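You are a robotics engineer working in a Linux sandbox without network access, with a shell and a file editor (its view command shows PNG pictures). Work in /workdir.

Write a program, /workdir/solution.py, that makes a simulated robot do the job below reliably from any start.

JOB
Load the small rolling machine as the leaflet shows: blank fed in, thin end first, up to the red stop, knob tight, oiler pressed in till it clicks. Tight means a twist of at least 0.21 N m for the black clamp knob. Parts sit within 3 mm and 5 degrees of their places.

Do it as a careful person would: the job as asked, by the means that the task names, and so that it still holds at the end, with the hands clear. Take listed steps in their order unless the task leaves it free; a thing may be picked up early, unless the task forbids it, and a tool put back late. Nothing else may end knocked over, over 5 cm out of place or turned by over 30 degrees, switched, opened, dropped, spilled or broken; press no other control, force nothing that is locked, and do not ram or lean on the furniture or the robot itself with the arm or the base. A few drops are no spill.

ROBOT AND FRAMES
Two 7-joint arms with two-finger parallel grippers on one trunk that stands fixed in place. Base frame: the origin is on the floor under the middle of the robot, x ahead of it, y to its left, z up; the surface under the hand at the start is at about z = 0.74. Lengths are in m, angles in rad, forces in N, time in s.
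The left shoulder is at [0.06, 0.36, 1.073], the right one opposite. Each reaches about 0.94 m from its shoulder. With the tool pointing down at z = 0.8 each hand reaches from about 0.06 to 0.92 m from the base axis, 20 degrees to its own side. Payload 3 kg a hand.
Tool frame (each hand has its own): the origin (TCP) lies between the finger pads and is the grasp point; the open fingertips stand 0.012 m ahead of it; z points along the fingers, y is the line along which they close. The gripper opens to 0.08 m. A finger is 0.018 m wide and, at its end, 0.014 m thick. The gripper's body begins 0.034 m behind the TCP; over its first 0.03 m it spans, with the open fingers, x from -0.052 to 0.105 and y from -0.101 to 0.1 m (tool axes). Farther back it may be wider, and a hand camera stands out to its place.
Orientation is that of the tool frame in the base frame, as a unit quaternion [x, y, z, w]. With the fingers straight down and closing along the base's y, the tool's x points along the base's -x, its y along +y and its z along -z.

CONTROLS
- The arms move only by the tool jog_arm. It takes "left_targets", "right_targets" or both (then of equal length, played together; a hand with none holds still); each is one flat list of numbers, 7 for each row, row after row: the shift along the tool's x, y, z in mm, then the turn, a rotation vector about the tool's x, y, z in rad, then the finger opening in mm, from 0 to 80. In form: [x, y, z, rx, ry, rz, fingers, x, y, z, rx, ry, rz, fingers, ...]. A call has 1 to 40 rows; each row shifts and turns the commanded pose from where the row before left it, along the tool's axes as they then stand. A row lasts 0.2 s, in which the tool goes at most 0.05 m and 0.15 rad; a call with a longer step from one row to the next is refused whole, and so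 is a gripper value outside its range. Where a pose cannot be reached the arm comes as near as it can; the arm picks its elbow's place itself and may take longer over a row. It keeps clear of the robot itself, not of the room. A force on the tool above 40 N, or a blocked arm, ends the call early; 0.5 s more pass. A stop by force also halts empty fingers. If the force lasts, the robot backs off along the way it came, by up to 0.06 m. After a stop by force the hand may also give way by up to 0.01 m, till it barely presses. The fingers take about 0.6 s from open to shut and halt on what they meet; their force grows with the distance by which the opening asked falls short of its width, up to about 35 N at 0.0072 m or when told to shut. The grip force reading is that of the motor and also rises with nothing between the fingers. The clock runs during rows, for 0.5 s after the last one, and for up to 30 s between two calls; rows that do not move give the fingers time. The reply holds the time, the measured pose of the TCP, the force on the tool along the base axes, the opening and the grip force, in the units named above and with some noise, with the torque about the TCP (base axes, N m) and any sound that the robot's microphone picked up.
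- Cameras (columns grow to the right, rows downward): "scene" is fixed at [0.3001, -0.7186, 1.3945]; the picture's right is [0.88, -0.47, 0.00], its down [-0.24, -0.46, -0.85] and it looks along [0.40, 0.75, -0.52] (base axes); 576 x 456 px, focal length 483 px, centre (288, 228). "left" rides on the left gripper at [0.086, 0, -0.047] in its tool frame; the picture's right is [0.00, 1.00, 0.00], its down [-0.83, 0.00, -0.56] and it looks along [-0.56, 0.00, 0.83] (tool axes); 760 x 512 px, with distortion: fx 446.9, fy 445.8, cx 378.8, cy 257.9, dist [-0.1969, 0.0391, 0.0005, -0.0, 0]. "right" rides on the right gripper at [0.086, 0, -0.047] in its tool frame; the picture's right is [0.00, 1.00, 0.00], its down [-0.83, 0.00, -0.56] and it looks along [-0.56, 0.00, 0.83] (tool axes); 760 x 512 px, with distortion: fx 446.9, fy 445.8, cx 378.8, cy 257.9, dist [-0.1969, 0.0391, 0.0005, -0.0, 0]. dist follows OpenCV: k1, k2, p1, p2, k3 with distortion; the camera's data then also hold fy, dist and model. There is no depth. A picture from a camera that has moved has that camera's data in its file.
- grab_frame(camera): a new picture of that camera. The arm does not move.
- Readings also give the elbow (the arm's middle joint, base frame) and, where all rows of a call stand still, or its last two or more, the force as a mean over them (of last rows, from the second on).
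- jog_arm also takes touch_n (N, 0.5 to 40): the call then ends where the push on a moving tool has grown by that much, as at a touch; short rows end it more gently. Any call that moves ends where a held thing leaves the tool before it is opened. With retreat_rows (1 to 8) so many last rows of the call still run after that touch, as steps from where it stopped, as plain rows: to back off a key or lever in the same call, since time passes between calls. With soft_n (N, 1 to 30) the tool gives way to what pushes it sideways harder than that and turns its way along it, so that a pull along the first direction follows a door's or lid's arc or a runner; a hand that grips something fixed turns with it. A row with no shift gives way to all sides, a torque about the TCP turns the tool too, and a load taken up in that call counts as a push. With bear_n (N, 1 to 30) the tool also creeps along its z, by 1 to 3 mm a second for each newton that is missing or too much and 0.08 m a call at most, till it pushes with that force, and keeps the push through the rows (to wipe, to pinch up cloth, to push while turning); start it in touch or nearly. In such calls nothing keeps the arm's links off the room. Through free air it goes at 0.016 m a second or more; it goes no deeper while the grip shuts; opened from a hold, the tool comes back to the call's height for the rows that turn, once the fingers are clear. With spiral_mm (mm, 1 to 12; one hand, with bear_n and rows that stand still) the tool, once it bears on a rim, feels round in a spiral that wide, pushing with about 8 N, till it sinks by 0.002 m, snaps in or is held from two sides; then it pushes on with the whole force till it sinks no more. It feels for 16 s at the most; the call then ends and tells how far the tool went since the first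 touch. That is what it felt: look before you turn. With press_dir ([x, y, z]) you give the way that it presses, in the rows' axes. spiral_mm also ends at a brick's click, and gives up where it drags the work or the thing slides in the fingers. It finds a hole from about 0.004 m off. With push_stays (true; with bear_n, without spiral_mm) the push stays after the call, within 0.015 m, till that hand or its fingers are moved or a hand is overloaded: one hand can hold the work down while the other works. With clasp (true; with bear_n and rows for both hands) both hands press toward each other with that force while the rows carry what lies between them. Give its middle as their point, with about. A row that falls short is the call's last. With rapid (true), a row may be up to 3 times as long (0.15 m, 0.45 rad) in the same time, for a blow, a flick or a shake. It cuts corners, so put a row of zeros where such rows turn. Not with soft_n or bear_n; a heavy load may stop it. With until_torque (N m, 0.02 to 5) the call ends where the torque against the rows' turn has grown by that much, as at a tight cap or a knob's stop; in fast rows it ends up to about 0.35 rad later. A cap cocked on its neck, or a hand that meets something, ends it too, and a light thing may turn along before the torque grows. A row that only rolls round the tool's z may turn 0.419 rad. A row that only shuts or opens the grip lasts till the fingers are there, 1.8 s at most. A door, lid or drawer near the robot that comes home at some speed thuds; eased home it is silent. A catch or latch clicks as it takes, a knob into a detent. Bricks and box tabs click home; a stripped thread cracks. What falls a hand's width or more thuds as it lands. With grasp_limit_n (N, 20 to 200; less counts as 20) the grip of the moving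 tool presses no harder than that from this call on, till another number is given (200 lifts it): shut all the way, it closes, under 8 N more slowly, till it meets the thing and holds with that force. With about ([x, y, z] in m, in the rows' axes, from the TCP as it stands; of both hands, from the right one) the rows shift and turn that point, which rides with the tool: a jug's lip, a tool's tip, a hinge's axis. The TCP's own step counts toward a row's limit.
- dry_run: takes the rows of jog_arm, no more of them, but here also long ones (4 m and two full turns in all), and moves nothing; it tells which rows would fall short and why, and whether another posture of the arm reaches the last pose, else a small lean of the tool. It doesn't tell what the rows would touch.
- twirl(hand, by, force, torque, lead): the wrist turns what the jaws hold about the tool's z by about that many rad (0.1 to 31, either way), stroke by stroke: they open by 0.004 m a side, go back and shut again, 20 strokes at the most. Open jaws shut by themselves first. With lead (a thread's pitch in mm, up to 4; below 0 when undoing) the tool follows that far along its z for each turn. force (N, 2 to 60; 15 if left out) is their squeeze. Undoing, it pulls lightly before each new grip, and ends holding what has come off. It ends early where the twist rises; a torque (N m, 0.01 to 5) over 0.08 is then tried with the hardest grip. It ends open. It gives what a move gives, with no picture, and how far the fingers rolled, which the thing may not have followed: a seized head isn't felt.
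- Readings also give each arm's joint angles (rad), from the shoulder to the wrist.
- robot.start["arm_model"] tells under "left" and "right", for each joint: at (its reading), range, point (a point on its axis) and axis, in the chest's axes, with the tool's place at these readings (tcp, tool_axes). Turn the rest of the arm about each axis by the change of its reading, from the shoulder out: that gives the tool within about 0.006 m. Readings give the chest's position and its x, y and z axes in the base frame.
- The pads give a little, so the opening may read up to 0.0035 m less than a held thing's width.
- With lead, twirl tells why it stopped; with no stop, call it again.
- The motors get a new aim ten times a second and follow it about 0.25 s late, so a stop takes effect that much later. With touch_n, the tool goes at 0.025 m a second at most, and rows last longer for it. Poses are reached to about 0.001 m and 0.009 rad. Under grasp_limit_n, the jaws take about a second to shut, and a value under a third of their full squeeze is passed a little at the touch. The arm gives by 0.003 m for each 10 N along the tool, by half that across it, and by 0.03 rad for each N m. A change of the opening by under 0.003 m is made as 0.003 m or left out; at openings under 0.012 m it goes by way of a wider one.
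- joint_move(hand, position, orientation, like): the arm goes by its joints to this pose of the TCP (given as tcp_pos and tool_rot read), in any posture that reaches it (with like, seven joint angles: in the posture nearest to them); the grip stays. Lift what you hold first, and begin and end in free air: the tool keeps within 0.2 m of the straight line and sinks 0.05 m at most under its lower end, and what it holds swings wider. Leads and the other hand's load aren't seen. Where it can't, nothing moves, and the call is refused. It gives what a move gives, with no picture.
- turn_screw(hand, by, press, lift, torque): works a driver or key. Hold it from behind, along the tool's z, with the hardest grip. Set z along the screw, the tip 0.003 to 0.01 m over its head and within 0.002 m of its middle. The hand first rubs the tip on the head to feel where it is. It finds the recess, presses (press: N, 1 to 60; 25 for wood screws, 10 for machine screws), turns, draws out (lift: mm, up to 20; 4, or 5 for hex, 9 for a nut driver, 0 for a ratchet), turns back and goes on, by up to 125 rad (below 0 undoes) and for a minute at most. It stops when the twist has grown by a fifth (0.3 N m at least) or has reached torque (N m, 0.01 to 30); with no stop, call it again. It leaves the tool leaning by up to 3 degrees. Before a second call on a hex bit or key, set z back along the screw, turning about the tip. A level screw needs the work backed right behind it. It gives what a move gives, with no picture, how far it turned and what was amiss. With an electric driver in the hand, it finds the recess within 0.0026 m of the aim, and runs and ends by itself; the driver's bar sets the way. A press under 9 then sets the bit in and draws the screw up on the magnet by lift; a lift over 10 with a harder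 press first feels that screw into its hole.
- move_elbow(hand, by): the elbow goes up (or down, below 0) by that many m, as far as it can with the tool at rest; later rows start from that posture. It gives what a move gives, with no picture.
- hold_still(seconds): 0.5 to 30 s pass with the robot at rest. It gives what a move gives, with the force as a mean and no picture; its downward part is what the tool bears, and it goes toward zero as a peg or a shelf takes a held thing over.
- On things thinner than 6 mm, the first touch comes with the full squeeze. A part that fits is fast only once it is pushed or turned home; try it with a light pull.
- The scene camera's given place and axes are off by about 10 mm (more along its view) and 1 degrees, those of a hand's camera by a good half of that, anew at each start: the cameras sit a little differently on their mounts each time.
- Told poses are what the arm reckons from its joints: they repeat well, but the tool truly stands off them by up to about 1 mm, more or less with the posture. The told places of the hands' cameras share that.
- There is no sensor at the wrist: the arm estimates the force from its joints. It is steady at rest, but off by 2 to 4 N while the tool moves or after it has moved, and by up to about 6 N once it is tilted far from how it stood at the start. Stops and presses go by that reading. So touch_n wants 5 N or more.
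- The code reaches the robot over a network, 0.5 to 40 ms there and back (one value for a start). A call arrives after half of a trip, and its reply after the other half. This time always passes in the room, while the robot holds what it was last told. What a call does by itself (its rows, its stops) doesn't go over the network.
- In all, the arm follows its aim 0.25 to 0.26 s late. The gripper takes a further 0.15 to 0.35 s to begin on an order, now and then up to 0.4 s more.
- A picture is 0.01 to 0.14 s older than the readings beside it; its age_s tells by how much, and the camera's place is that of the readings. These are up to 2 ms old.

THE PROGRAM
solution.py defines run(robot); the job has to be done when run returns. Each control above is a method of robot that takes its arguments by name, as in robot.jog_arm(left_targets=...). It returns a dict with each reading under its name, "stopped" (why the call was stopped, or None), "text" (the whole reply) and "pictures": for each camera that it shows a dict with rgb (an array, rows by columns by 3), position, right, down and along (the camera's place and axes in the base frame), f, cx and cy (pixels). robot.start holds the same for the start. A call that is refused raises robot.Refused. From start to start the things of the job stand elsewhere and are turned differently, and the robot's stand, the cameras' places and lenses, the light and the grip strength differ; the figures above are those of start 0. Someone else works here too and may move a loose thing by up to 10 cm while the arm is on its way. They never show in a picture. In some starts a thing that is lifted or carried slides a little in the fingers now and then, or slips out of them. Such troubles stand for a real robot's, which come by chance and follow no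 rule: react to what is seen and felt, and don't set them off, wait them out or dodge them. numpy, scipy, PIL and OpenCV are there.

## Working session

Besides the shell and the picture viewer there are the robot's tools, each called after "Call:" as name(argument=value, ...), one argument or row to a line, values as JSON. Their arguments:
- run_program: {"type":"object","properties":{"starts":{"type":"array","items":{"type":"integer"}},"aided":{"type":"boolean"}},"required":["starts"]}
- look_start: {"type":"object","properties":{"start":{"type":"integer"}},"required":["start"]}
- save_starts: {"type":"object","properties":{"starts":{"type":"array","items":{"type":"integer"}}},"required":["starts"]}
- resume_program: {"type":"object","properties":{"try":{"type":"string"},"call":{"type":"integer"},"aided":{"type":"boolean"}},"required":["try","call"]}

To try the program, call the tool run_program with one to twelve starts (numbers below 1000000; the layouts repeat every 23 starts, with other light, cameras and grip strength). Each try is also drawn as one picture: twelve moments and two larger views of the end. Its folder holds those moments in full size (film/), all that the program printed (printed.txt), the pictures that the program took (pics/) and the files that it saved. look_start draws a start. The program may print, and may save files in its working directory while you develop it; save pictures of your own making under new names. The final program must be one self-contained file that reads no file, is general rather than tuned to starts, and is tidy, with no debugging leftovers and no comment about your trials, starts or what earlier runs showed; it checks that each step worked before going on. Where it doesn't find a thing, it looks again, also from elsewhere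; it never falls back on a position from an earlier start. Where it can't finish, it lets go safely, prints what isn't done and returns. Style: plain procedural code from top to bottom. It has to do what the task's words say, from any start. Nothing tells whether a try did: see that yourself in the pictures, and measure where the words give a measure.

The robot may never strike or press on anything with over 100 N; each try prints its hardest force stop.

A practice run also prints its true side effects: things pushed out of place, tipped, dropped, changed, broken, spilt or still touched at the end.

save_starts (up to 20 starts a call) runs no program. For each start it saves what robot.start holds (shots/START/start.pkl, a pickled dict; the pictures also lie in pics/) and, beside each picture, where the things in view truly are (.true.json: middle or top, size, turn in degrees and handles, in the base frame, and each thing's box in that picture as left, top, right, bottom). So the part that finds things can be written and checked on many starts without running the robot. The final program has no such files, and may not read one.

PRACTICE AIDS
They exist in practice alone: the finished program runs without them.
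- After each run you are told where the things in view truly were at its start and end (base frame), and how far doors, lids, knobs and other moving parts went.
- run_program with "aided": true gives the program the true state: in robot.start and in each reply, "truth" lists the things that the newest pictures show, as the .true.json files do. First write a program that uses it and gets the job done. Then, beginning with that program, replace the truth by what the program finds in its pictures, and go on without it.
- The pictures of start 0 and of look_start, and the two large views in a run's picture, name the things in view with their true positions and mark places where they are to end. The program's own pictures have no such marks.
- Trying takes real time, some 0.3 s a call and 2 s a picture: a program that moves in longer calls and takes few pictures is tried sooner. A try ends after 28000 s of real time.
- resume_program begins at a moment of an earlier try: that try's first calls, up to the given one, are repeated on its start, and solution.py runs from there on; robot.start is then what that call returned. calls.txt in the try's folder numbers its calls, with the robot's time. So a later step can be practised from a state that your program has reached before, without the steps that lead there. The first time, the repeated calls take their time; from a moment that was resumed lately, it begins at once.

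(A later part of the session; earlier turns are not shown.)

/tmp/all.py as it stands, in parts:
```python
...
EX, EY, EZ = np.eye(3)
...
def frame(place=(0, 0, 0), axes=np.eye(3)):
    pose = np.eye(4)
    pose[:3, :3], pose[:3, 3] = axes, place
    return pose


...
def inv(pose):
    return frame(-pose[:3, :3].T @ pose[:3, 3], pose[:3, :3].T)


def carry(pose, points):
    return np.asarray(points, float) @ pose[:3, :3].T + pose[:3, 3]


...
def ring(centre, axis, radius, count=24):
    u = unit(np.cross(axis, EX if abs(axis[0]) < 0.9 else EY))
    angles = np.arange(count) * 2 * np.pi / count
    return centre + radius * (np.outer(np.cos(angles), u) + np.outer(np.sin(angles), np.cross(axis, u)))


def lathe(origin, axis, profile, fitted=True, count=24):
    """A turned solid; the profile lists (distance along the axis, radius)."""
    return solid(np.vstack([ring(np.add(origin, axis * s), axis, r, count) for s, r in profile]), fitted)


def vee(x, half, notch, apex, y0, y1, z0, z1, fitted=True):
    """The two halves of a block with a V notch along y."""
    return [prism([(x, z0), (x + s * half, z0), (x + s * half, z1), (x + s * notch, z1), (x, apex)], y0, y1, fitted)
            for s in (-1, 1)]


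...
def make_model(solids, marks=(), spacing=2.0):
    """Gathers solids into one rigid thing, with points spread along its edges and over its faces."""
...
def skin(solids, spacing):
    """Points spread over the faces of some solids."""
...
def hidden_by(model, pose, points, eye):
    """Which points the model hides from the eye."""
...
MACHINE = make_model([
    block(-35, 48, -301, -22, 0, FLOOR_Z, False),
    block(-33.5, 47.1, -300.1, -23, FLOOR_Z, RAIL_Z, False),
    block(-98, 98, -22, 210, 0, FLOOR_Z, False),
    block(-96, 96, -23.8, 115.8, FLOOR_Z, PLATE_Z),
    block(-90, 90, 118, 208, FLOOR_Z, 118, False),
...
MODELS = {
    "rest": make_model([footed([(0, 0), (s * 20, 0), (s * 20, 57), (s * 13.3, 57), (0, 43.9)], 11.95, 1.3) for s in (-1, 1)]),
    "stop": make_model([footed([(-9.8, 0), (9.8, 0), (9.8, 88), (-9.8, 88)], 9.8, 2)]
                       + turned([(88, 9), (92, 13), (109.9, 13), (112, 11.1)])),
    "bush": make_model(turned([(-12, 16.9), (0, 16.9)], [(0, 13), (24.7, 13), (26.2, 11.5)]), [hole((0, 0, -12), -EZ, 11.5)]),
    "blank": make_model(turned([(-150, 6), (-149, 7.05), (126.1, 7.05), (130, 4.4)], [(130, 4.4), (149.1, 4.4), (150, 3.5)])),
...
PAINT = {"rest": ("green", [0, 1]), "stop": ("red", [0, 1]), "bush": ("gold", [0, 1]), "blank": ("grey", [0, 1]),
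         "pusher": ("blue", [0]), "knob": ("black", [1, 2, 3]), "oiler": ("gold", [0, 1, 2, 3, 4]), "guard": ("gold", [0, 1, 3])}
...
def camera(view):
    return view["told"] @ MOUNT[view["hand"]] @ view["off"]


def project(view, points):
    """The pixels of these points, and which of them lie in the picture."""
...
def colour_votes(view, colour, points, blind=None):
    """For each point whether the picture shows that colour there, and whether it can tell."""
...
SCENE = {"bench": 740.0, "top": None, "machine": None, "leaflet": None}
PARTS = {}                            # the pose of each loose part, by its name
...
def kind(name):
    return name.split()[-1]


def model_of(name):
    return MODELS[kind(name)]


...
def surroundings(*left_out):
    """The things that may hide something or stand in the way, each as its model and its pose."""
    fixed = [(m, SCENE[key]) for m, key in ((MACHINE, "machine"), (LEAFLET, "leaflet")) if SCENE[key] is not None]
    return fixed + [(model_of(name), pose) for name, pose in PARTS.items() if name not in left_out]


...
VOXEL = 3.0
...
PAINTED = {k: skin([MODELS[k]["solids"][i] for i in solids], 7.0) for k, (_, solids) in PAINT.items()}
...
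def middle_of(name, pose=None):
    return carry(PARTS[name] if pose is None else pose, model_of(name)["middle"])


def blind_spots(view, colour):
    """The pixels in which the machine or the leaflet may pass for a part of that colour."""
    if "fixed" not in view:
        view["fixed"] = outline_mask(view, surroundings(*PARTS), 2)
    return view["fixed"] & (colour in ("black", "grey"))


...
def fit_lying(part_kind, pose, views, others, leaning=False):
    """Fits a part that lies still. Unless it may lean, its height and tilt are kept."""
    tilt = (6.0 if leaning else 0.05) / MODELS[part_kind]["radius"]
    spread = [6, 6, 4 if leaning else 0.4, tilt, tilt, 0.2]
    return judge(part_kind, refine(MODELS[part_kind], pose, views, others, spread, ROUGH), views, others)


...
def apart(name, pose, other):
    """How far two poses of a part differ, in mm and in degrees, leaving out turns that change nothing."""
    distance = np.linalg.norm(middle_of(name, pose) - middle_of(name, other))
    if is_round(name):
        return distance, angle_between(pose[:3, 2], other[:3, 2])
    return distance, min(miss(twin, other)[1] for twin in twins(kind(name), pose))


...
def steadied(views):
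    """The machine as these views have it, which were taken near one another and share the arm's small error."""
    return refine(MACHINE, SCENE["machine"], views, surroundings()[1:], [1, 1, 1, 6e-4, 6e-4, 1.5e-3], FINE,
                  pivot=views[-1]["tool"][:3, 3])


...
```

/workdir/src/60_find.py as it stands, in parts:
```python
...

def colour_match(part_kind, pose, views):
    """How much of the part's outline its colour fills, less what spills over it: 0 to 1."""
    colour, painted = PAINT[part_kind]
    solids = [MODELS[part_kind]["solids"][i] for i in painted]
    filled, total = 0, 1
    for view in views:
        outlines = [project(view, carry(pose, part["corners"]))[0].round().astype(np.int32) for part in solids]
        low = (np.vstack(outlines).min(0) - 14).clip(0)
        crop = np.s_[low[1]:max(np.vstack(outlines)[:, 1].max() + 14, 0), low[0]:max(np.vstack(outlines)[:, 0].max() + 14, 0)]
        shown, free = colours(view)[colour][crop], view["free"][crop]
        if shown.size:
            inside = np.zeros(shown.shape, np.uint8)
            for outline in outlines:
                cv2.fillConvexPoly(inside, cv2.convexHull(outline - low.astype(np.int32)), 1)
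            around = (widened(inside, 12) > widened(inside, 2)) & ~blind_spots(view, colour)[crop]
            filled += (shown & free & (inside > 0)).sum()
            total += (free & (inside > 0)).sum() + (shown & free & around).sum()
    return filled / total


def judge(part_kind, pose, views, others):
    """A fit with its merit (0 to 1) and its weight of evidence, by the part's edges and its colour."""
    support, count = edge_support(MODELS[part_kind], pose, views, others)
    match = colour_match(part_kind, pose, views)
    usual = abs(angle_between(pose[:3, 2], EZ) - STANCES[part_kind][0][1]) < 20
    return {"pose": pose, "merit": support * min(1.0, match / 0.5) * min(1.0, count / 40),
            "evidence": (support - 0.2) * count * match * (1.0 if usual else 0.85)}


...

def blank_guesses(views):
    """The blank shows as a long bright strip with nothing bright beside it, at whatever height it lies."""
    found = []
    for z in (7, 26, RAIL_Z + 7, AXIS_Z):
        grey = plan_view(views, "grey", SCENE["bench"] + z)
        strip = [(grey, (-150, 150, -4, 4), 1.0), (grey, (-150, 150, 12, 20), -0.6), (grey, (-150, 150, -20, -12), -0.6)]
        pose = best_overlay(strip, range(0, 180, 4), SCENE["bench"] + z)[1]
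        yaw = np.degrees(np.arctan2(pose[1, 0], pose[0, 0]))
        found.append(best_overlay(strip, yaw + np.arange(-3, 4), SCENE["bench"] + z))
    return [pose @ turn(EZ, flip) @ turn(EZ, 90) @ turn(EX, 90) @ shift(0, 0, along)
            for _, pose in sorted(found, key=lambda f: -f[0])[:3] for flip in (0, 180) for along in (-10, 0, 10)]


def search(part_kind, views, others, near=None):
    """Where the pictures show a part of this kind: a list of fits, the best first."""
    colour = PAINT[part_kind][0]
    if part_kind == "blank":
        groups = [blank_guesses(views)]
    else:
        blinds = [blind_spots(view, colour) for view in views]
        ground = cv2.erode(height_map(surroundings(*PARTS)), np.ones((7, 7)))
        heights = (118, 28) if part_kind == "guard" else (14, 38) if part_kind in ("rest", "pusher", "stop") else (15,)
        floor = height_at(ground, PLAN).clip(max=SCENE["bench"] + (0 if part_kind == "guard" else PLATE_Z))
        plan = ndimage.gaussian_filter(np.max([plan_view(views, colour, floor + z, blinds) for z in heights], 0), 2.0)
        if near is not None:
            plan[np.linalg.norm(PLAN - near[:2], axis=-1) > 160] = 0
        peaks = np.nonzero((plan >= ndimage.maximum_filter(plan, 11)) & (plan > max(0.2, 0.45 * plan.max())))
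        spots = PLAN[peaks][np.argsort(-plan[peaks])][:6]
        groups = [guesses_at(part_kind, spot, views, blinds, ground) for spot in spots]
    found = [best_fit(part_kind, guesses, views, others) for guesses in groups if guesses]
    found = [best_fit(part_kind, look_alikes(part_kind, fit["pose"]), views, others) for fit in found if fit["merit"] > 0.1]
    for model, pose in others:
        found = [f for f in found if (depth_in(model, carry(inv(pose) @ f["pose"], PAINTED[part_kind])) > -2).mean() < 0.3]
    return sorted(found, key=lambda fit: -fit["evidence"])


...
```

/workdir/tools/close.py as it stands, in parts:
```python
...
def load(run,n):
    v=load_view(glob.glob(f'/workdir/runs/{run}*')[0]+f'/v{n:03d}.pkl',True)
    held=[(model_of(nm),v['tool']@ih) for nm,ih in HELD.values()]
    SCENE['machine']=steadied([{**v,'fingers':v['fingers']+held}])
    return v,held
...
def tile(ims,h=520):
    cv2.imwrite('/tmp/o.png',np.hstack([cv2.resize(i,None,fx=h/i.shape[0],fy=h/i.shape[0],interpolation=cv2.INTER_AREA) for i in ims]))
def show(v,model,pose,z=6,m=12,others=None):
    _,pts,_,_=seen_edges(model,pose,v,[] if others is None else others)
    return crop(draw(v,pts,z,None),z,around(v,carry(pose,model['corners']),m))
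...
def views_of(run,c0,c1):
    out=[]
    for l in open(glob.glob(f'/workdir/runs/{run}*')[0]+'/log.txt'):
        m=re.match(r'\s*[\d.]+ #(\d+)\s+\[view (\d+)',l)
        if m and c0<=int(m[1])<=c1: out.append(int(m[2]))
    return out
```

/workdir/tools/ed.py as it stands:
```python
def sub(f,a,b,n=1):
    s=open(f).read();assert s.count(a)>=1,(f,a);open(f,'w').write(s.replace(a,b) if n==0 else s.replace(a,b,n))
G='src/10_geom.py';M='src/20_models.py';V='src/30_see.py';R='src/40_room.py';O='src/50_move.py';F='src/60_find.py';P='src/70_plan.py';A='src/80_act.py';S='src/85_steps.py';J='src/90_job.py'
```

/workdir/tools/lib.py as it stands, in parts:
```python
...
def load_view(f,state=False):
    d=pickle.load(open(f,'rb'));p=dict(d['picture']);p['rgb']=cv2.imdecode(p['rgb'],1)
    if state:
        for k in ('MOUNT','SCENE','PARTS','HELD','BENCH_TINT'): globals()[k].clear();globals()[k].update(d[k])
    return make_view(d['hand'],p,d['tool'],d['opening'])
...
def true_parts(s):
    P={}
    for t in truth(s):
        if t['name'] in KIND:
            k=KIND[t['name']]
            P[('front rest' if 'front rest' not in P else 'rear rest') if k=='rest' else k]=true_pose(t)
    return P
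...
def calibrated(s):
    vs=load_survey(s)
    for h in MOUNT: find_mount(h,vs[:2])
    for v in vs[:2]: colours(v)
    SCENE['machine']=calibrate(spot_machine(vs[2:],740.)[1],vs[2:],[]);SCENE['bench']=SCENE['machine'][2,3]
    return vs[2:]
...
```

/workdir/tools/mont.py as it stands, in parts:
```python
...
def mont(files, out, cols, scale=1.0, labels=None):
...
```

```bash
cd /workdir; tools/lg 027_start4 "===== bush" | head -32; echo; tools/lg 027_start17 "===== stop" | head -32; echo;  tools/lg 027_start14 "===== stop" | head -40
```

```text
 184.9 #96 ===== bush call 96
 184.9 #96 plan bush via None bush left direct 9.0 detour 11.5
 219.2 #98 again bush 0.62 [609.75 123.18 756.28 73.13 -79.86 -68.2] [0.42 0.47]
 219.2 #98 review oiler 0.71 [0.4 0.5]
 221.6 #100 again bush 0.65 [609.99 123.23 756.34 73.32 -79.59 -67.98] [0.24 0.34]
 224.9 #103 down None [-0.3 0.39 -0.23 -0.28 0.05 -0.11] [-0.8 -0.2 0.5]
 226.4 #104 grip 33.099999999999994 34 37.4 [-0.8 -0.6 0.3]
 232.4 #107 in hand bush 0.26 0.79 [1.12 -0.27 -0.25 0. -0. -0.03] [-1.38 -0.25 -0.98 0. 0.27 -0.05]
 232.4 #107 machine [-0.09 -1.25 0.27] [0. 0. -0.01]
 232.4 #107 off [90.16 0.46]
 238.3 #111 in hand bush 0.08 0.12 [0.02 -0.15 0.26 0. -0. -0.01] [-2.96 -0.08 0.66 0. -4.95 -0.]
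 238.3 #111 slid bush 0.12 [-2.96 -0.08 0.66 0. -4.95 -0.]
 238.3 #111 machine [-0.25 -1.23 0.24] [0.02 -0.01 0.01]
 238.3 #111 off [0.61 0.22]
 242.3 #113 peck [0 0 0] False in 16.0 [-0.15 -1.97 -0.03 0.11 0. -0.19] [-0.6 -3.3 -1.4]
 243.2 #114 left at [-0.09 -0.27 0.24 0.06 -0.14 0.07] [-1.5 -3.1 -0.8]
 260.5 #127 watch bush 0.53 [0.13 0.45 -8.09 0.15 2.01 -0.01]
 260.5 #127 ===== finish bush call 127
 273.0 #133 bush pushed None [-0.62 0.59 0.1] [2.5 -13.4 -2.1]
 277.8 #137 watch bush 0.24 [-0.03 0.19 0.24 0.01 -0.33 -0.]
 277.8 #137 TROUBLE the bush is not where it was left
 277.8 #137 ===== bush call 137
 290.5 #145 review blank 0.75 [0.1 0.]
 290.5 #145 review oiler 0.59 [0. 0.2]
 290.5 #145 review knob 0.72 [0.2 0.]
 290.5 #145 find bush 0.50 63 [834.89 129.64 809.91 -89.95 0.87 -0.84]
 290.5 #145 ===== finish bush call 145
 296.4 #147 watch bush 0.27 [-0.11 0.19 0.2 0.05 0.79 -0.01]
 296.4 #147 TROUBLE the bush is not where it was left
 296.4 #147 ===== bush call 147
 309.7 #155 review blank 0.75 [0.1 0.]
 309.7 #155 review oiler 0.59 [0.1 0.2]

 145.5 #75 ===== stop call 75
 145.5 #75 plan stop via None stop left direct 4.7 detour inf
 155.2 #78 again stop 0.84 [625.39 208.91 740.37 0.01 -0.02 9.03] [1.33 1.]
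 155.2 #78 review bush 0.64 [1.4 0.1]
 158.9 #81 down None [-0.66 -0.09 -0.35 0.03 -0.1 0.13] [0.3 -0.9 0.3]
 160.2 #82 grip 25.8 26 23.1 [0.1 -1. 0.3]
 164.6 #84 ~ jog_arm heard: thud | stopped in row 7 (left hand): the held thing left the tool; the commanded pose is now the measured one ['heard']
 164.6 #84 TROUBLE the stop has slipped out of the fingers
 164.6 #84 ===== stop call 84
 177.3 #92 review bush 0.67 [2.9 1.6]
 177.3 #92 find stop 0.72 445 [666.99 217.89 749.92 87.98 2.65 2.76]
 177.3 #92 plan stop via None stop None direct inf detour inf
 177.3 #92 TROUBLE the stop cannot be taken and moved
 177.3 #92 ===== stop call 92
 196.8 #100 review bush 0.67 [2.9 1.8]
 196.8 #100 find stop 0.73 449 [666.87 217.85 750.02 87.98 2.7 2.81]
 196.8 #100 plan stop via None stop None direct inf detour inf
 196.8 #100 TROUBLE the stop cannot be taken and moved
 196.8 #100 ===== stop call 100
 216.2 #108 review bush 0.67 [2.9 1.7]
 216.2 #108 find stop 0.73 451 [666.87 217.86 750.04 87.97 2.7 2.8]
 216.2 #108 plan stop via None stop None direct inf detour inf
 216.2 #108 TROUBLE the stop cannot be taken and moved
 216.2 #108 ===== stop call 108
 235.9 #116 review bush 0.67 [2.9 1.8]
 235.9 #116 find stop 0.74 457 [666.91 217.83 749.96 87.98 2.68 2.79]
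 235.9 #116 plan stop via None stop None direct inf detour inf
 235.9 #116 TROUBLE the stop cannot be taken and moved
 235.9 #116 ===== stop call 116
 255.3 #124 review bush 0.67 [2.9 1.8]
 255.3 #124 find stop 0.72 443 [666.88 217.88 749.98 87.98 2.71 2.82]
 255.3 #124 plan stop via None stop None direct inf detour inf

 199.5 #94 ===== stop call 94
 199.5 #94 plan stop via None stop left direct 4.7 detour inf
 208.3 #97 again stop 0.79 [641.6 216.47 740.28 -0.03 0. 5.85] [0.52 0.94]
 212.0 #100 down None [0.7 -0.55 0.82 0. 0.25 -0.17] [-0.6 -0.3 -0.4]
 213.3 #101 grip 25.7 26 24.7 [-0.6 -0.2 -0.3]
 219.2 #104 in hand stop 0.84 0.86 [-0.15 2.02 0.01 -0.19 0.03 0.13] [-0.7 1.95 0.38 -0.25 0.36 0.22]
 219.2 #104 machine [-1.37 0.86 -0.46] [-0.02 0.01 -0.02]
 219.2 #104 off [107.01 0.45]
 223.3 #106 ~ jog_arm stopped in row 14 (left hand): the held thing left the tool; the commanded pose is now the measured one []
 223.3 #106 TROUBLE the stop has slipped out of the fingers
 223.3 #106 ===== stop call 106
 236.1 #114 review bush 0.47 [0.3 0.4]
 236.1 #114 review oiler 0.49 [0.5 0.4]
 236.1 #114 find stop 0.05 -10 [786.64 137.9 751.28 -0.02 0.03 0.33]
 273.8 #136 review blank 0.60 [0.3 0.1]
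 273.8 #136 review bush 0.54 [0.5 0.8]
 273.8 #136 review oiler 0.50 [0.5 0.2]
 273.8 #136 review knob 0.54 [0.4 0.4]
 273.8 #136 find stop 0.03 -7 [786.28 137.66 756.93 0.12 0.02 -1.79]
 273.8 #136 TROUBLE the stop is not to be seen
 273.8 #136 ===== stop call 136
 287.1 #144 review bush 0.48 [0.4 0.3]
 287.1 #144 review oiler 0.50 [0.3 0.2]
 287.1 #144 find stop 0.05 -9 [786.35 137.61 751.2 -0.14 -0.01 0.33]
 324.4 #166 review blank 0.60 [0.3 0.1]
 324.4 #166 review bush 0.53 [0.4 0.5]
 324.4 #166 review oiler 0.47 [0.8 0.4]
 324.4 #166 review knob 0.55 [0.3 0.5]
 324.4 #166 find stop 0.04 -7 [786.25 137.54 756.87 0.1 -0. -2.75]
 324.4 #166 TROUBLE the stop is not to be seen
 324.4 #166 ===== stop call 166
 338.1 #174 review bush 0.48 [0.3 0.2]
 338.1 #174 review oiler 0.51 [0.5 0.1]
 338.1 #174 find stop 0.05 -9 [787.38 137.84 750.96 -0.08 0.03 0.21]
 375.9 #196 review blank 0.61 [0.1 0.1]
 375.9 #196 review bush 0.55 [0.3 0.5]
 375.9 #196 review oiler 0.50 [0.5 0.5]
 375.9 #196 review knob 0.55 [0.3 0.5]
 375.9 #196 find stop 0.04 -6 [785.99 137.57 757.64 0.13 0.01 0.76]
 375.9 #196 TROUBLE the stop is not to be seen
```

View /workdir/runs/027_start14/film.png

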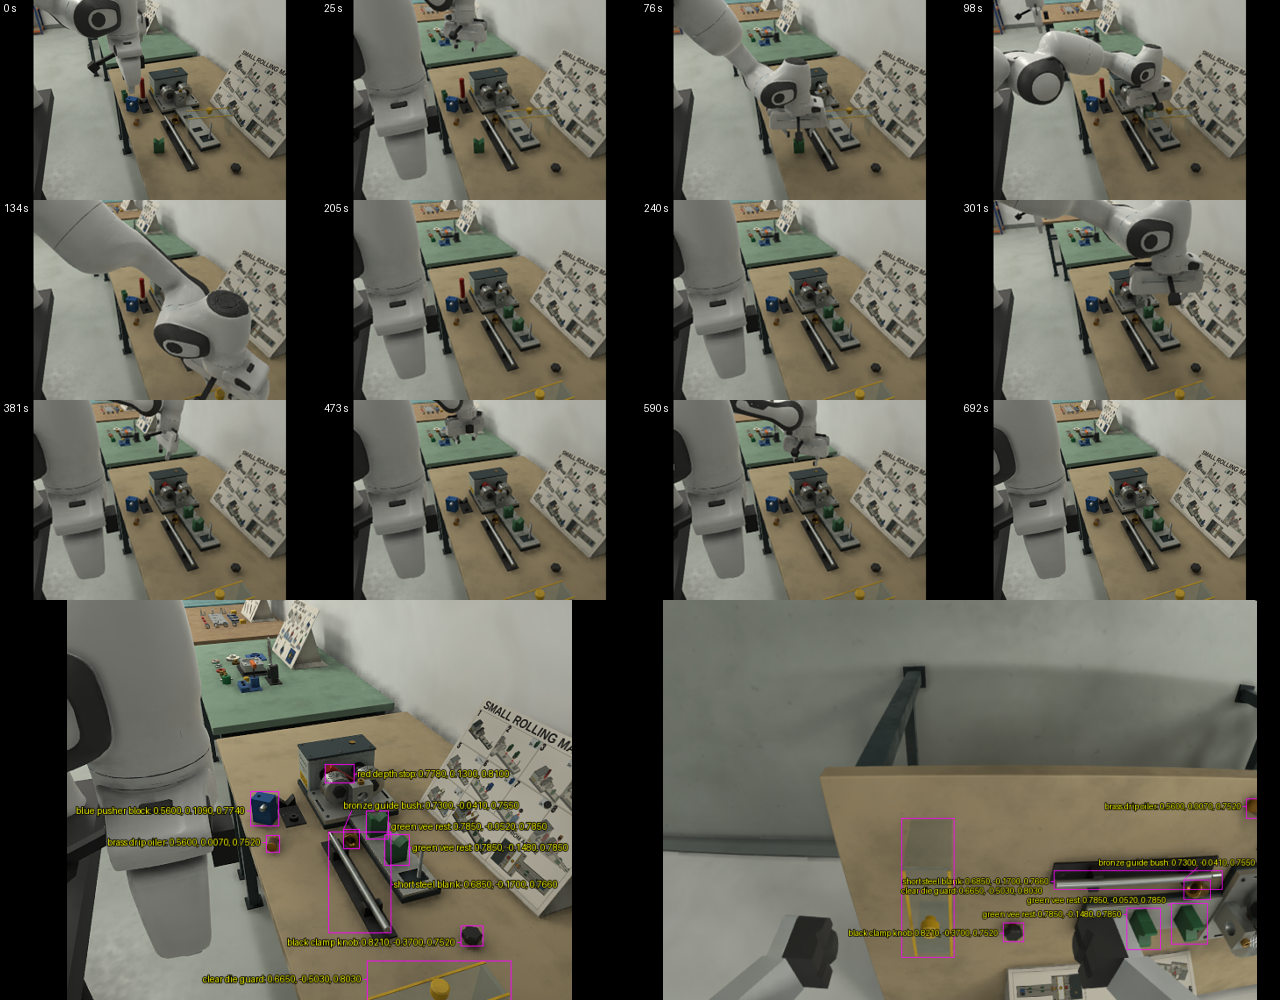

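View /workdir/runs/027_start17/film.png

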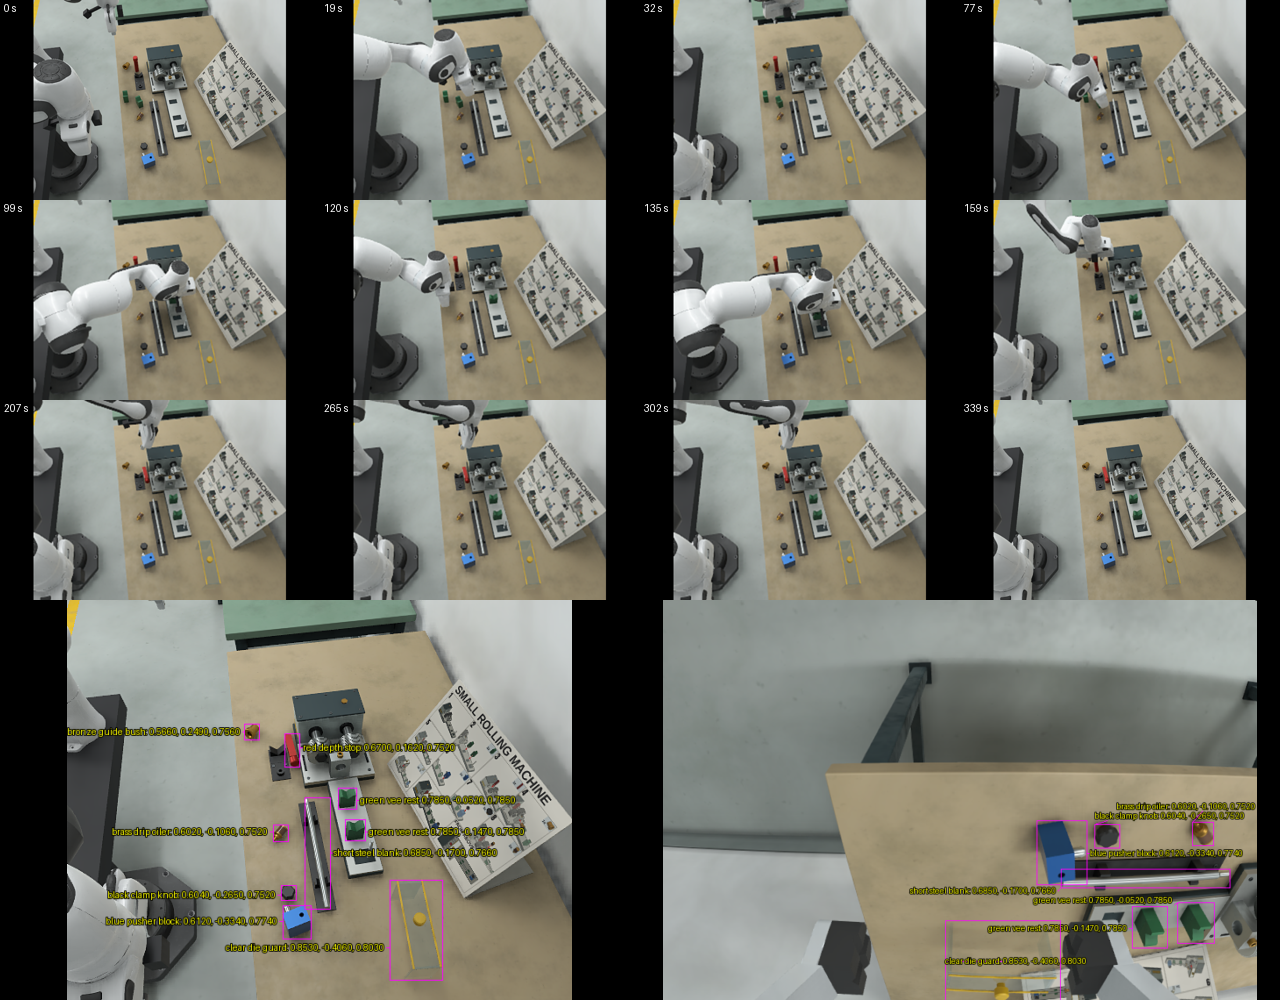

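```bash
cd /workdir && for d in runs/02[3-7]_*; do [ -f $d/log.txt ] && echo "$d picks $(grep -c ' grip ' $d/log.txt) grip $(grep ' grip ' $d/log.txt | head -1 | awk '{print $6}') slips: $(grep 'slipped' $d/log.txt | awk '{print $1,$5}' | tr '\n' ';')"; done; cat > /tmp/t.py <<'E'
exec(open('/workdir/tools/close.py').read())
ims=[]
for run,c0,c1 in (('027_start14',107,114),('027_start17',85,92)):
  for n in views_of(run,c0,c1):
    v,held=load(run,n)
    c=carry(SCENE['machine'],(-10,80,70) if '14' in run else (-115,112,12))
    p=project(v,c[None])[0][0].astype(int)
    im=cv2.getRectSubPix(v['rgb'],(280,280),tuple(map(float,p)))
    ims.append(cv2.resize(((im.clip(0,255)/255)**0.7*255).astype(np.uint8)[:,:,::-1],(400,400),interpolation=cv2.INTER_CUBIC))
mont(ims,'/tmp/o.png',4,1)
E
python /tmp/t.py
```

```text
runs/023_start6 picks 7 grip 38.3 slips: 355.1 knob;
runs/024_start6 picks 2 grip 39.4 slips: 
runs/025_start12 picks 1 grip 25.8 slips: 
runs/025_start14 picks 5 grip 24.5 slips: 82.7 front;
runs/025_start17 picks 5 grip 23.6 slips: 205.2 bush;
runs/025_start4 picks 4 grip 36.8 slips: 
runs/026_start0 picks 0 grip  slips: 
runs/027_start12 picks 11 grip 25.8 slips: 
runs/027_start14 picks 4 grip 24.8 slips: 223.3 stop;
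runs/027_start17 picks 3 grip 22.5 slips: 164.6 stop;
runs/027_start4 picks 4 grip 37.0 slips: 
```

View /tmp/o.png

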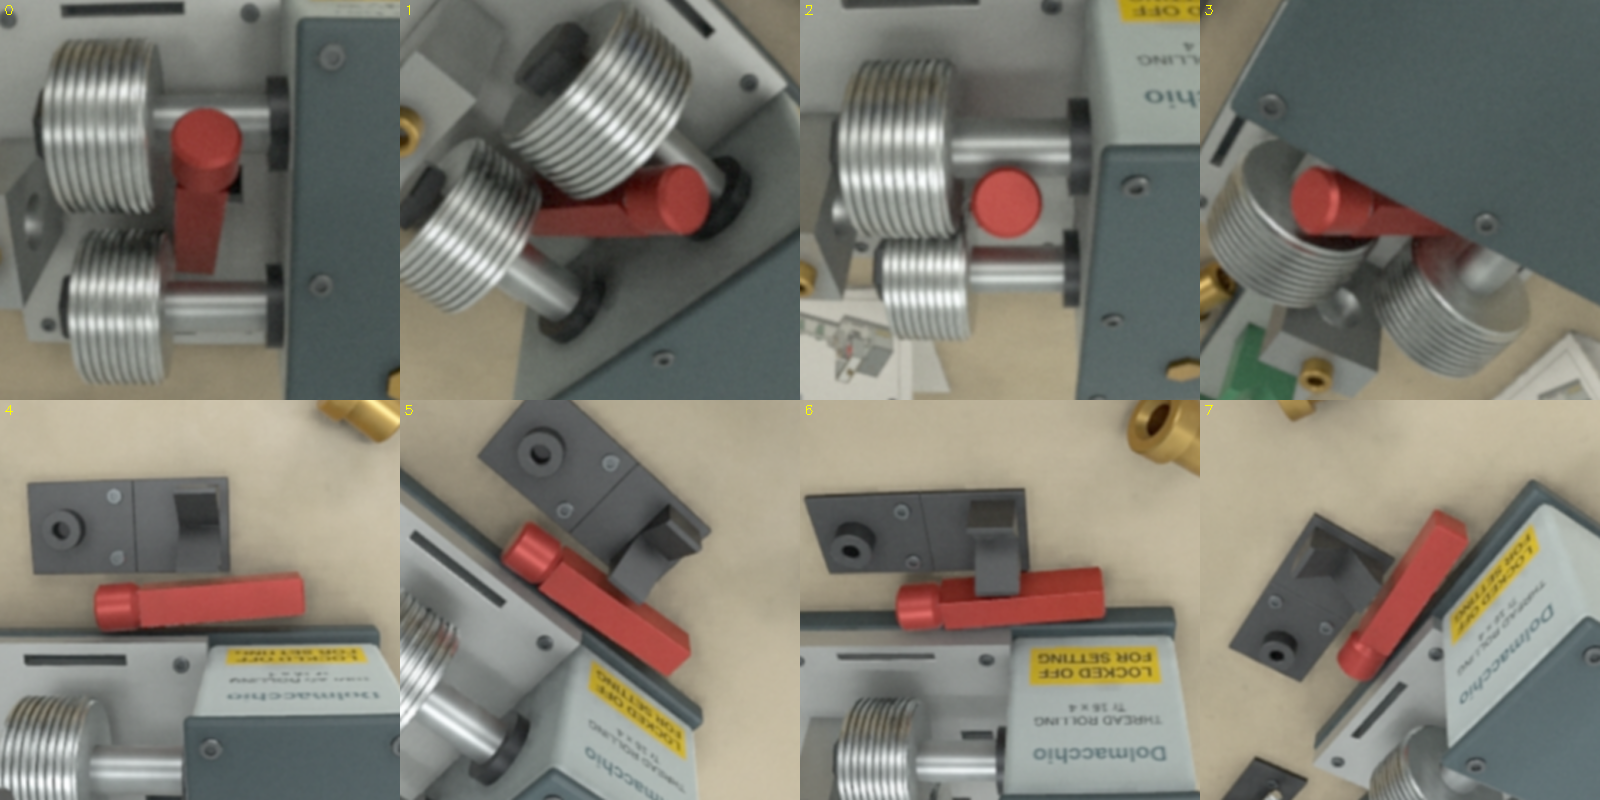

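```bash
cd /workdir && python - <<'E'
exec(open('tools/ed.py').read())
sub(F,'''def colour_match(part_kind, pose, views):
    """How much of the part's outline its colour fills, less what spills over it: 0 to 1."""
''','''def in_sight(view, points, others):
    """Which of these points none of the other things hides."""
    seen = np.ones(len(points), bool)
    for model, pose in others:
        seen[seen] = ~hidden_by(model, pose, points[seen], camera(view)[:3, 3])
    return seen


def colour_match(part_kind, pose, views, others):
    """How much of the part's unhidden outline its colour fills, less what spills over it: 0 to 1."""
''')
sub(F,'''            filled += (shown & free & (inside > 0)).sum()
            total += (free & (inside > 0)).sum() + (shown & free & around).sum()
''','''            area = (free & (inside > 0)).sum() * in_sight(view, carry(pose, PAINTED[part_kind][::2]), others).mean()
            filled += min((shown & free & (inside > 0)).sum(), area)
            total += area + (shown & free & around).sum()
''')
sub(F,'match = colour_match(part_kind, pose, views)','match = colour_match(part_kind, pose, views, others)')
sub(F,'''def blank_guesses(views):''','''def colour_hull(part_kind, views, others, corner, size, step):
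    """On a grid of points, the share of the pictures that show the part's colour, of those that can see the point."""
    colour = PAINT[part_kind][0]
    points = np.moveaxis(np.indices(size), 0, -1) * step + corner
    votes = [colour_votes(view, colour, points, blind_spots(view, colour)) for view in views]
    some = np.sum([shown for shown, _ in votes], 0) >= 2
    able = np.array([counts[some] & in_sight(view, points[some], others) for view, (_, counts) in zip(views, votes)])
    agree = (able & np.array([shown[some] for shown, _ in votes])).sum(0)
    share = np.zeros(size, np.float32)
    share[some] = np.where(agree >= 2, agree / (able.sum(0) + 0.2), 0)
    return share


def lumps(share, count):
    """The grid cells of the largest lumps in a colour hull."""
    labels = ndimage.label(ndimage.binary_dilation(share > 0.75, iterations=2))[0] * (share > 0.75)
    sizes = np.bincount(labels.ravel())[1:]
    return [np.argwhere(labels == 1 + k) for k in np.argsort(-sizes)[:count] if sizes[k] > max(5, 0.15 * sizes.max())]


def tumbled_guesses(part_kind, views, share, corner, cells):
    """Poses of any tilt in which a part lies within a lump of its colour and spans it in each picture."""
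    painted = PAINTED[part_kind][::len(PAINTED[part_kind]) // 120 + 1]
    lump, centre = cells * VOXEL + corner, painted.mean(0)
    compass = ring(np.zeros(3), EZ, 1.0, 12)[:, :2].T
    spans = [(project(view, lump)[0] @ compass).max(0) for view in views]
    random = np.random.default_rng(0)

    def fill(axes, places):
        points = (painted - centre) @ axes.transpose(0, 2, 1) + places[:, None]
        within = ndimage.map_coordinates(share, np.moveaxis((points - corner) / VOXEL, -1, 0), order=1).mean(1)
        short = [(span - (project(view, points)[0] @ compass).max(1)).clip(0).mean(1) for view, span in zip(views, spans)]
        return within - np.mean(short, 0) / 15

    axes, places = Rotation.random(400, random).as_matrix(), np.tile(lump.mean(0), (400, 1))
    score = fill(axes, places)
    for size in np.geomspace(10, 1, 70):
        new_axes = Rotation.from_rotvec(random.normal(0, size / MODELS[part_kind]["radius"], places.shape)).as_matrix() @ axes
        new_places = places + random.normal(0, size / 2, places.shape)
        new_score = fill(new_axes, new_places)
        better = new_score > score
        axes[better], places[better], score[better] = new_axes[better], new_places[better], new_score[better]
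        kept = np.argsort(-score)[:int(len(score) * 0.985)]
        axes, places, score = axes[kept], places[kept], score[kept]
    guesses = []
    for pose in (frame(place, turned_axes) @ frame(-centre) for place, turned_axes in zip(places, axes)):
        if all(max(apart(part_kind, pose, other)) > 10 for other in guesses):
            guesses.append(pose)
    return guesses[:24]


def search_tumbled(part_kind, views, others, near):
    """Fits of a part that may have fallen near this spot and come to rest in any way."""
    corner = np.array([*(near[:2] - 70 * VOXEL), SCENE["bench"]])
    share = colour_hull(part_kind, views, others, corner, (141, 141, 56), VOXEL)
    smooth, found = ndimage.gaussian_filter(share, 0.6), []
    for cells in lumps(share, 2):
        fits = [fit_lying(part_kind, guess, views, others, True) for guess in tumbled_guesses(part_kind, views, smooth, corner, cells)]
        fits = [fit_lying(part_kind, fit["pose"], views, others, True) for fit in sorted(fits, key=lambda f: -f["evidence"])[:8]]
        found.append(max(fits, key=lambda fit: fit["evidence"]))
    return found


def blank_guesses(views):''')
sub(F,'''    for model, pose in others:
        found = [f for f in found if''','''    if near is not None:
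        found += [{**fit, "evidence": 0.9 * fit["evidence"]} for fit in search_tumbled(part_kind, views, others, near)]
    for model, pose in others:
        found = [f for f in found if''')
E
cat > /tmp/t.py <<'E'
exec(open('/workdir/tools/close.py').read())
def test(run,c0,c1,name,near):
    ns=views_of(run,c0,c1);views=[load_view(glob.glob(f'/workdir/runs/{run}*')[0]+f'/v{n:03d}.pkl',True) for n in ns]
    for view in views: view["off"] = inv(camera(view)) @ SCENE["machine"] @ inv(steadied([view])) @ camera(view)
    PARTS.pop(name,None);t=time.time()
    fits=search_tumbled(kind(name),views,surroundings(),carry(SCENE['machine'],near))
    for f in fits: print(name,'%.2f %.0f'%(f['merit'],f['evidence']),carry(inv(SCENE['machine']),middle_of(name,f['pose'])),f['pose'][:3,2],'%.0fs'%(time.time()-t))
    return [cv2.resize(show(v,model_of(name),fits[0]['pose'],3,40,surroundings()),(400,400)) for v in views]
ims=test('027_start14',107,114,'stop',(0,80,0))+test('027_start17',85,92,'stop',(-100,100,0))+test('027_start17',85,92,'bush',(-200,190,0))
mont(ims,'/tmp/o.png',4,1)
E
python /tmp/t.py
```

```text
stop 0.71 267 [-7.1  79.76 70.18] [-0.78  0.09  0.62] 3s
stop 0.72 462 [-115.07  112.02   11.91] [ 0.06 -1.    0.03] 3s
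bush 0.68 305 [-218.8   199.47   15.91] [ 0.58  0.8  -0.15] 4s
bush 0.24 11 [-91.21 161.27  51.37] [-0.13 -0.98  0.14] 4s
```

View /tmp/o.png

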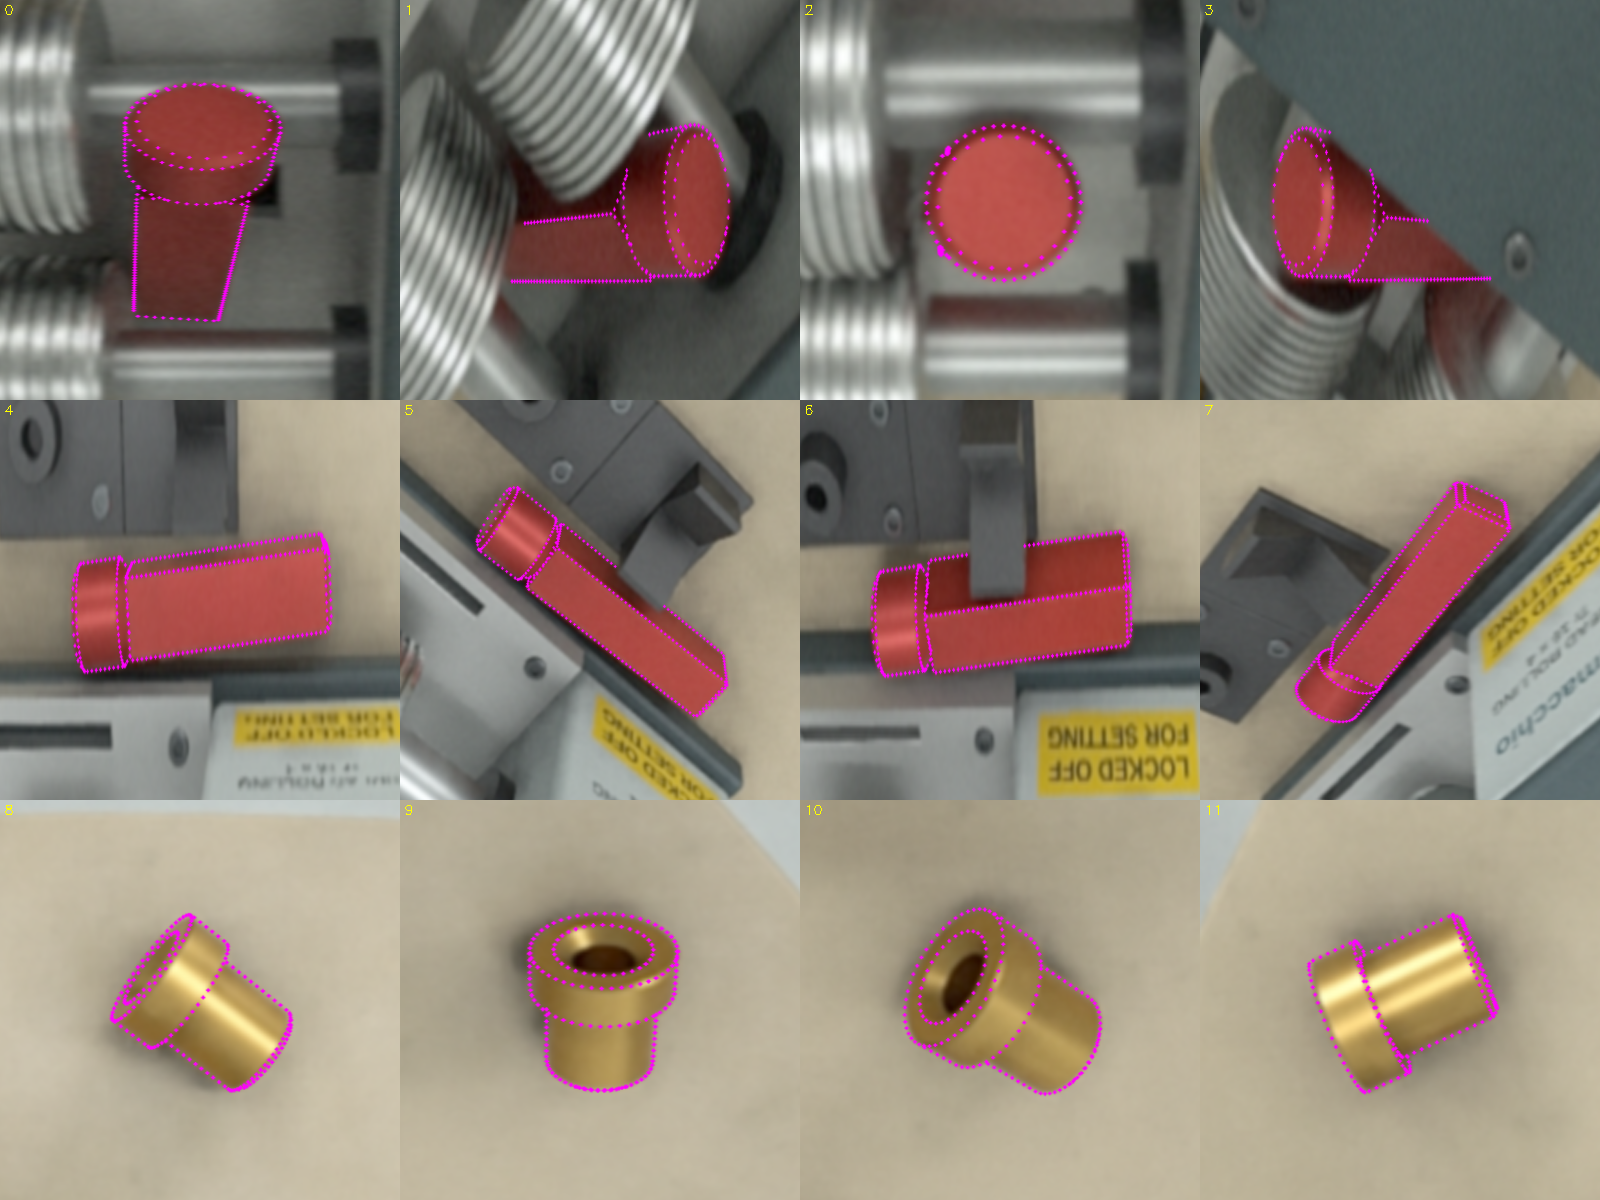

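```bash
cd /workdir && cat > /tmp/t.py <<'E'
exec(open('/workdir/tools/close.py').read())
def getviews(run,c0,c1):
    ns=views_of(run,c0,c1);views=[load_view(glob.glob(f'/workdir/runs/{run}*')[0]+f'/v{n:03d}.pkl',True) for n in ns]
    for view in views: view["off"] = inv(camera(view)) @ SCENE["machine"] @ inv(steadied([view])) @ camera(view)
    return views
views=getviews('027_start17',85,92)
ims=[]
for v in views:
    pts=np.vstack([skin([s],2.5) for s in MACHINE['solids'][-2:]])
    m=make_model(vee(-155, 22, 18, 8, 100, 123, 4, 26)+[lathe((-155, 38, 0), EZ, [(4, 10.6), (15.5, 10.6)])])
    ims.append(cv2.resize(show(v,m,SCENE['machine'],4,30),(450,450)))
mont(ims,'/tmp/o.png',4,1)
views=getviews('027_start4',138,145)
for name in list(PARTS):
    P=PARTS.pop(name);t=time.time();c=middle_of(name,P)
    n=sum(project(v,c[None])[1][0] for v in views)
    if n>=3:
        fits=search_tumbled(kind(name),views,surroundings(),c+(20,30,0))
        print(name,n,[('%.2f %.0f'%(f['merit'],f['evidence']),np.round(apart(name,f['pose'],P),1)) for f in fits],'%.0fs'%(time.time()-t))
    PARTS[name]=P
for s in (5,):
  views=calibrated(s);T=true_parts(s);PARTS.update(T)
  for name in list(PARTS):
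    P=PARTS.pop(name);t=time.time();c=middle_of(name,P)
    vs=sorted([v for v in views if project(v,c[None])[1][0]],key=lambda v:np.linalg.norm(camera(v)[:3,3]-c))[:4]
    fits=search_tumbled(kind(name),vs,surroundings(),c+(20,30,0))
    print(name,len(vs),[('%.2f %.0f'%(f['merit'],f['evidence']),np.round(apart(name,f['pose'],P),1)) for f in fits],'%.0fs'%(time.time()-t))
    PARTS[name]=P
E
python /tmp/t.py
```

```text
blank 3 [('0.38 24', array([272.4, 159.5]))] 3s
oiler 4 [('0.60 348', array([0. , 0.2])), ('0.32 35', array([178.5,  46.5]))] 4s
front rest 4 [('0.74 411', array([0.1, 0.1])), ('0.76 418', array([95.4,  0.4]))] 6s
rear rest 4 [('0.76 420', array([0.4, 0.4])), ('0.74 411', array([95.3,  0.4]))] 6s
stop 4 [('0.75 388', array([0.6, 1.1])), ('0.48 195', array([ 4.1, 14.7]))] 7s
front rest 4 [('0.76 355', array([0.7, 0.7]))] 2s
rear rest 4 [('0.77 410', array([1.1, 0.6]))] 3s
stop 4 [('0.75 282', array([1.3, 0.9]))] 2s
bush 4 [('0.57 219', array([1.1, 0.4]))] 2s
blank 4 [('0.25 22', array([260.7, 177.3]))] 3s
pusher 2 [('0.84 253', array([0.7, 0.7]))] 2s
guard 2 [('0.12 11', array([113.2, 163.9])), ('0.00 -3', array([145.3, 133. ]))] 5s
knob 4 [('0.29 19', array([145.6, 120.5])), ('0.36 33', array([263.9, 139.2]))] 5s
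oiler 4 [('0.62 361', array([0.7, 0.3])), ('0.08 -1', array([244. ,  17.5]))] 3s
```

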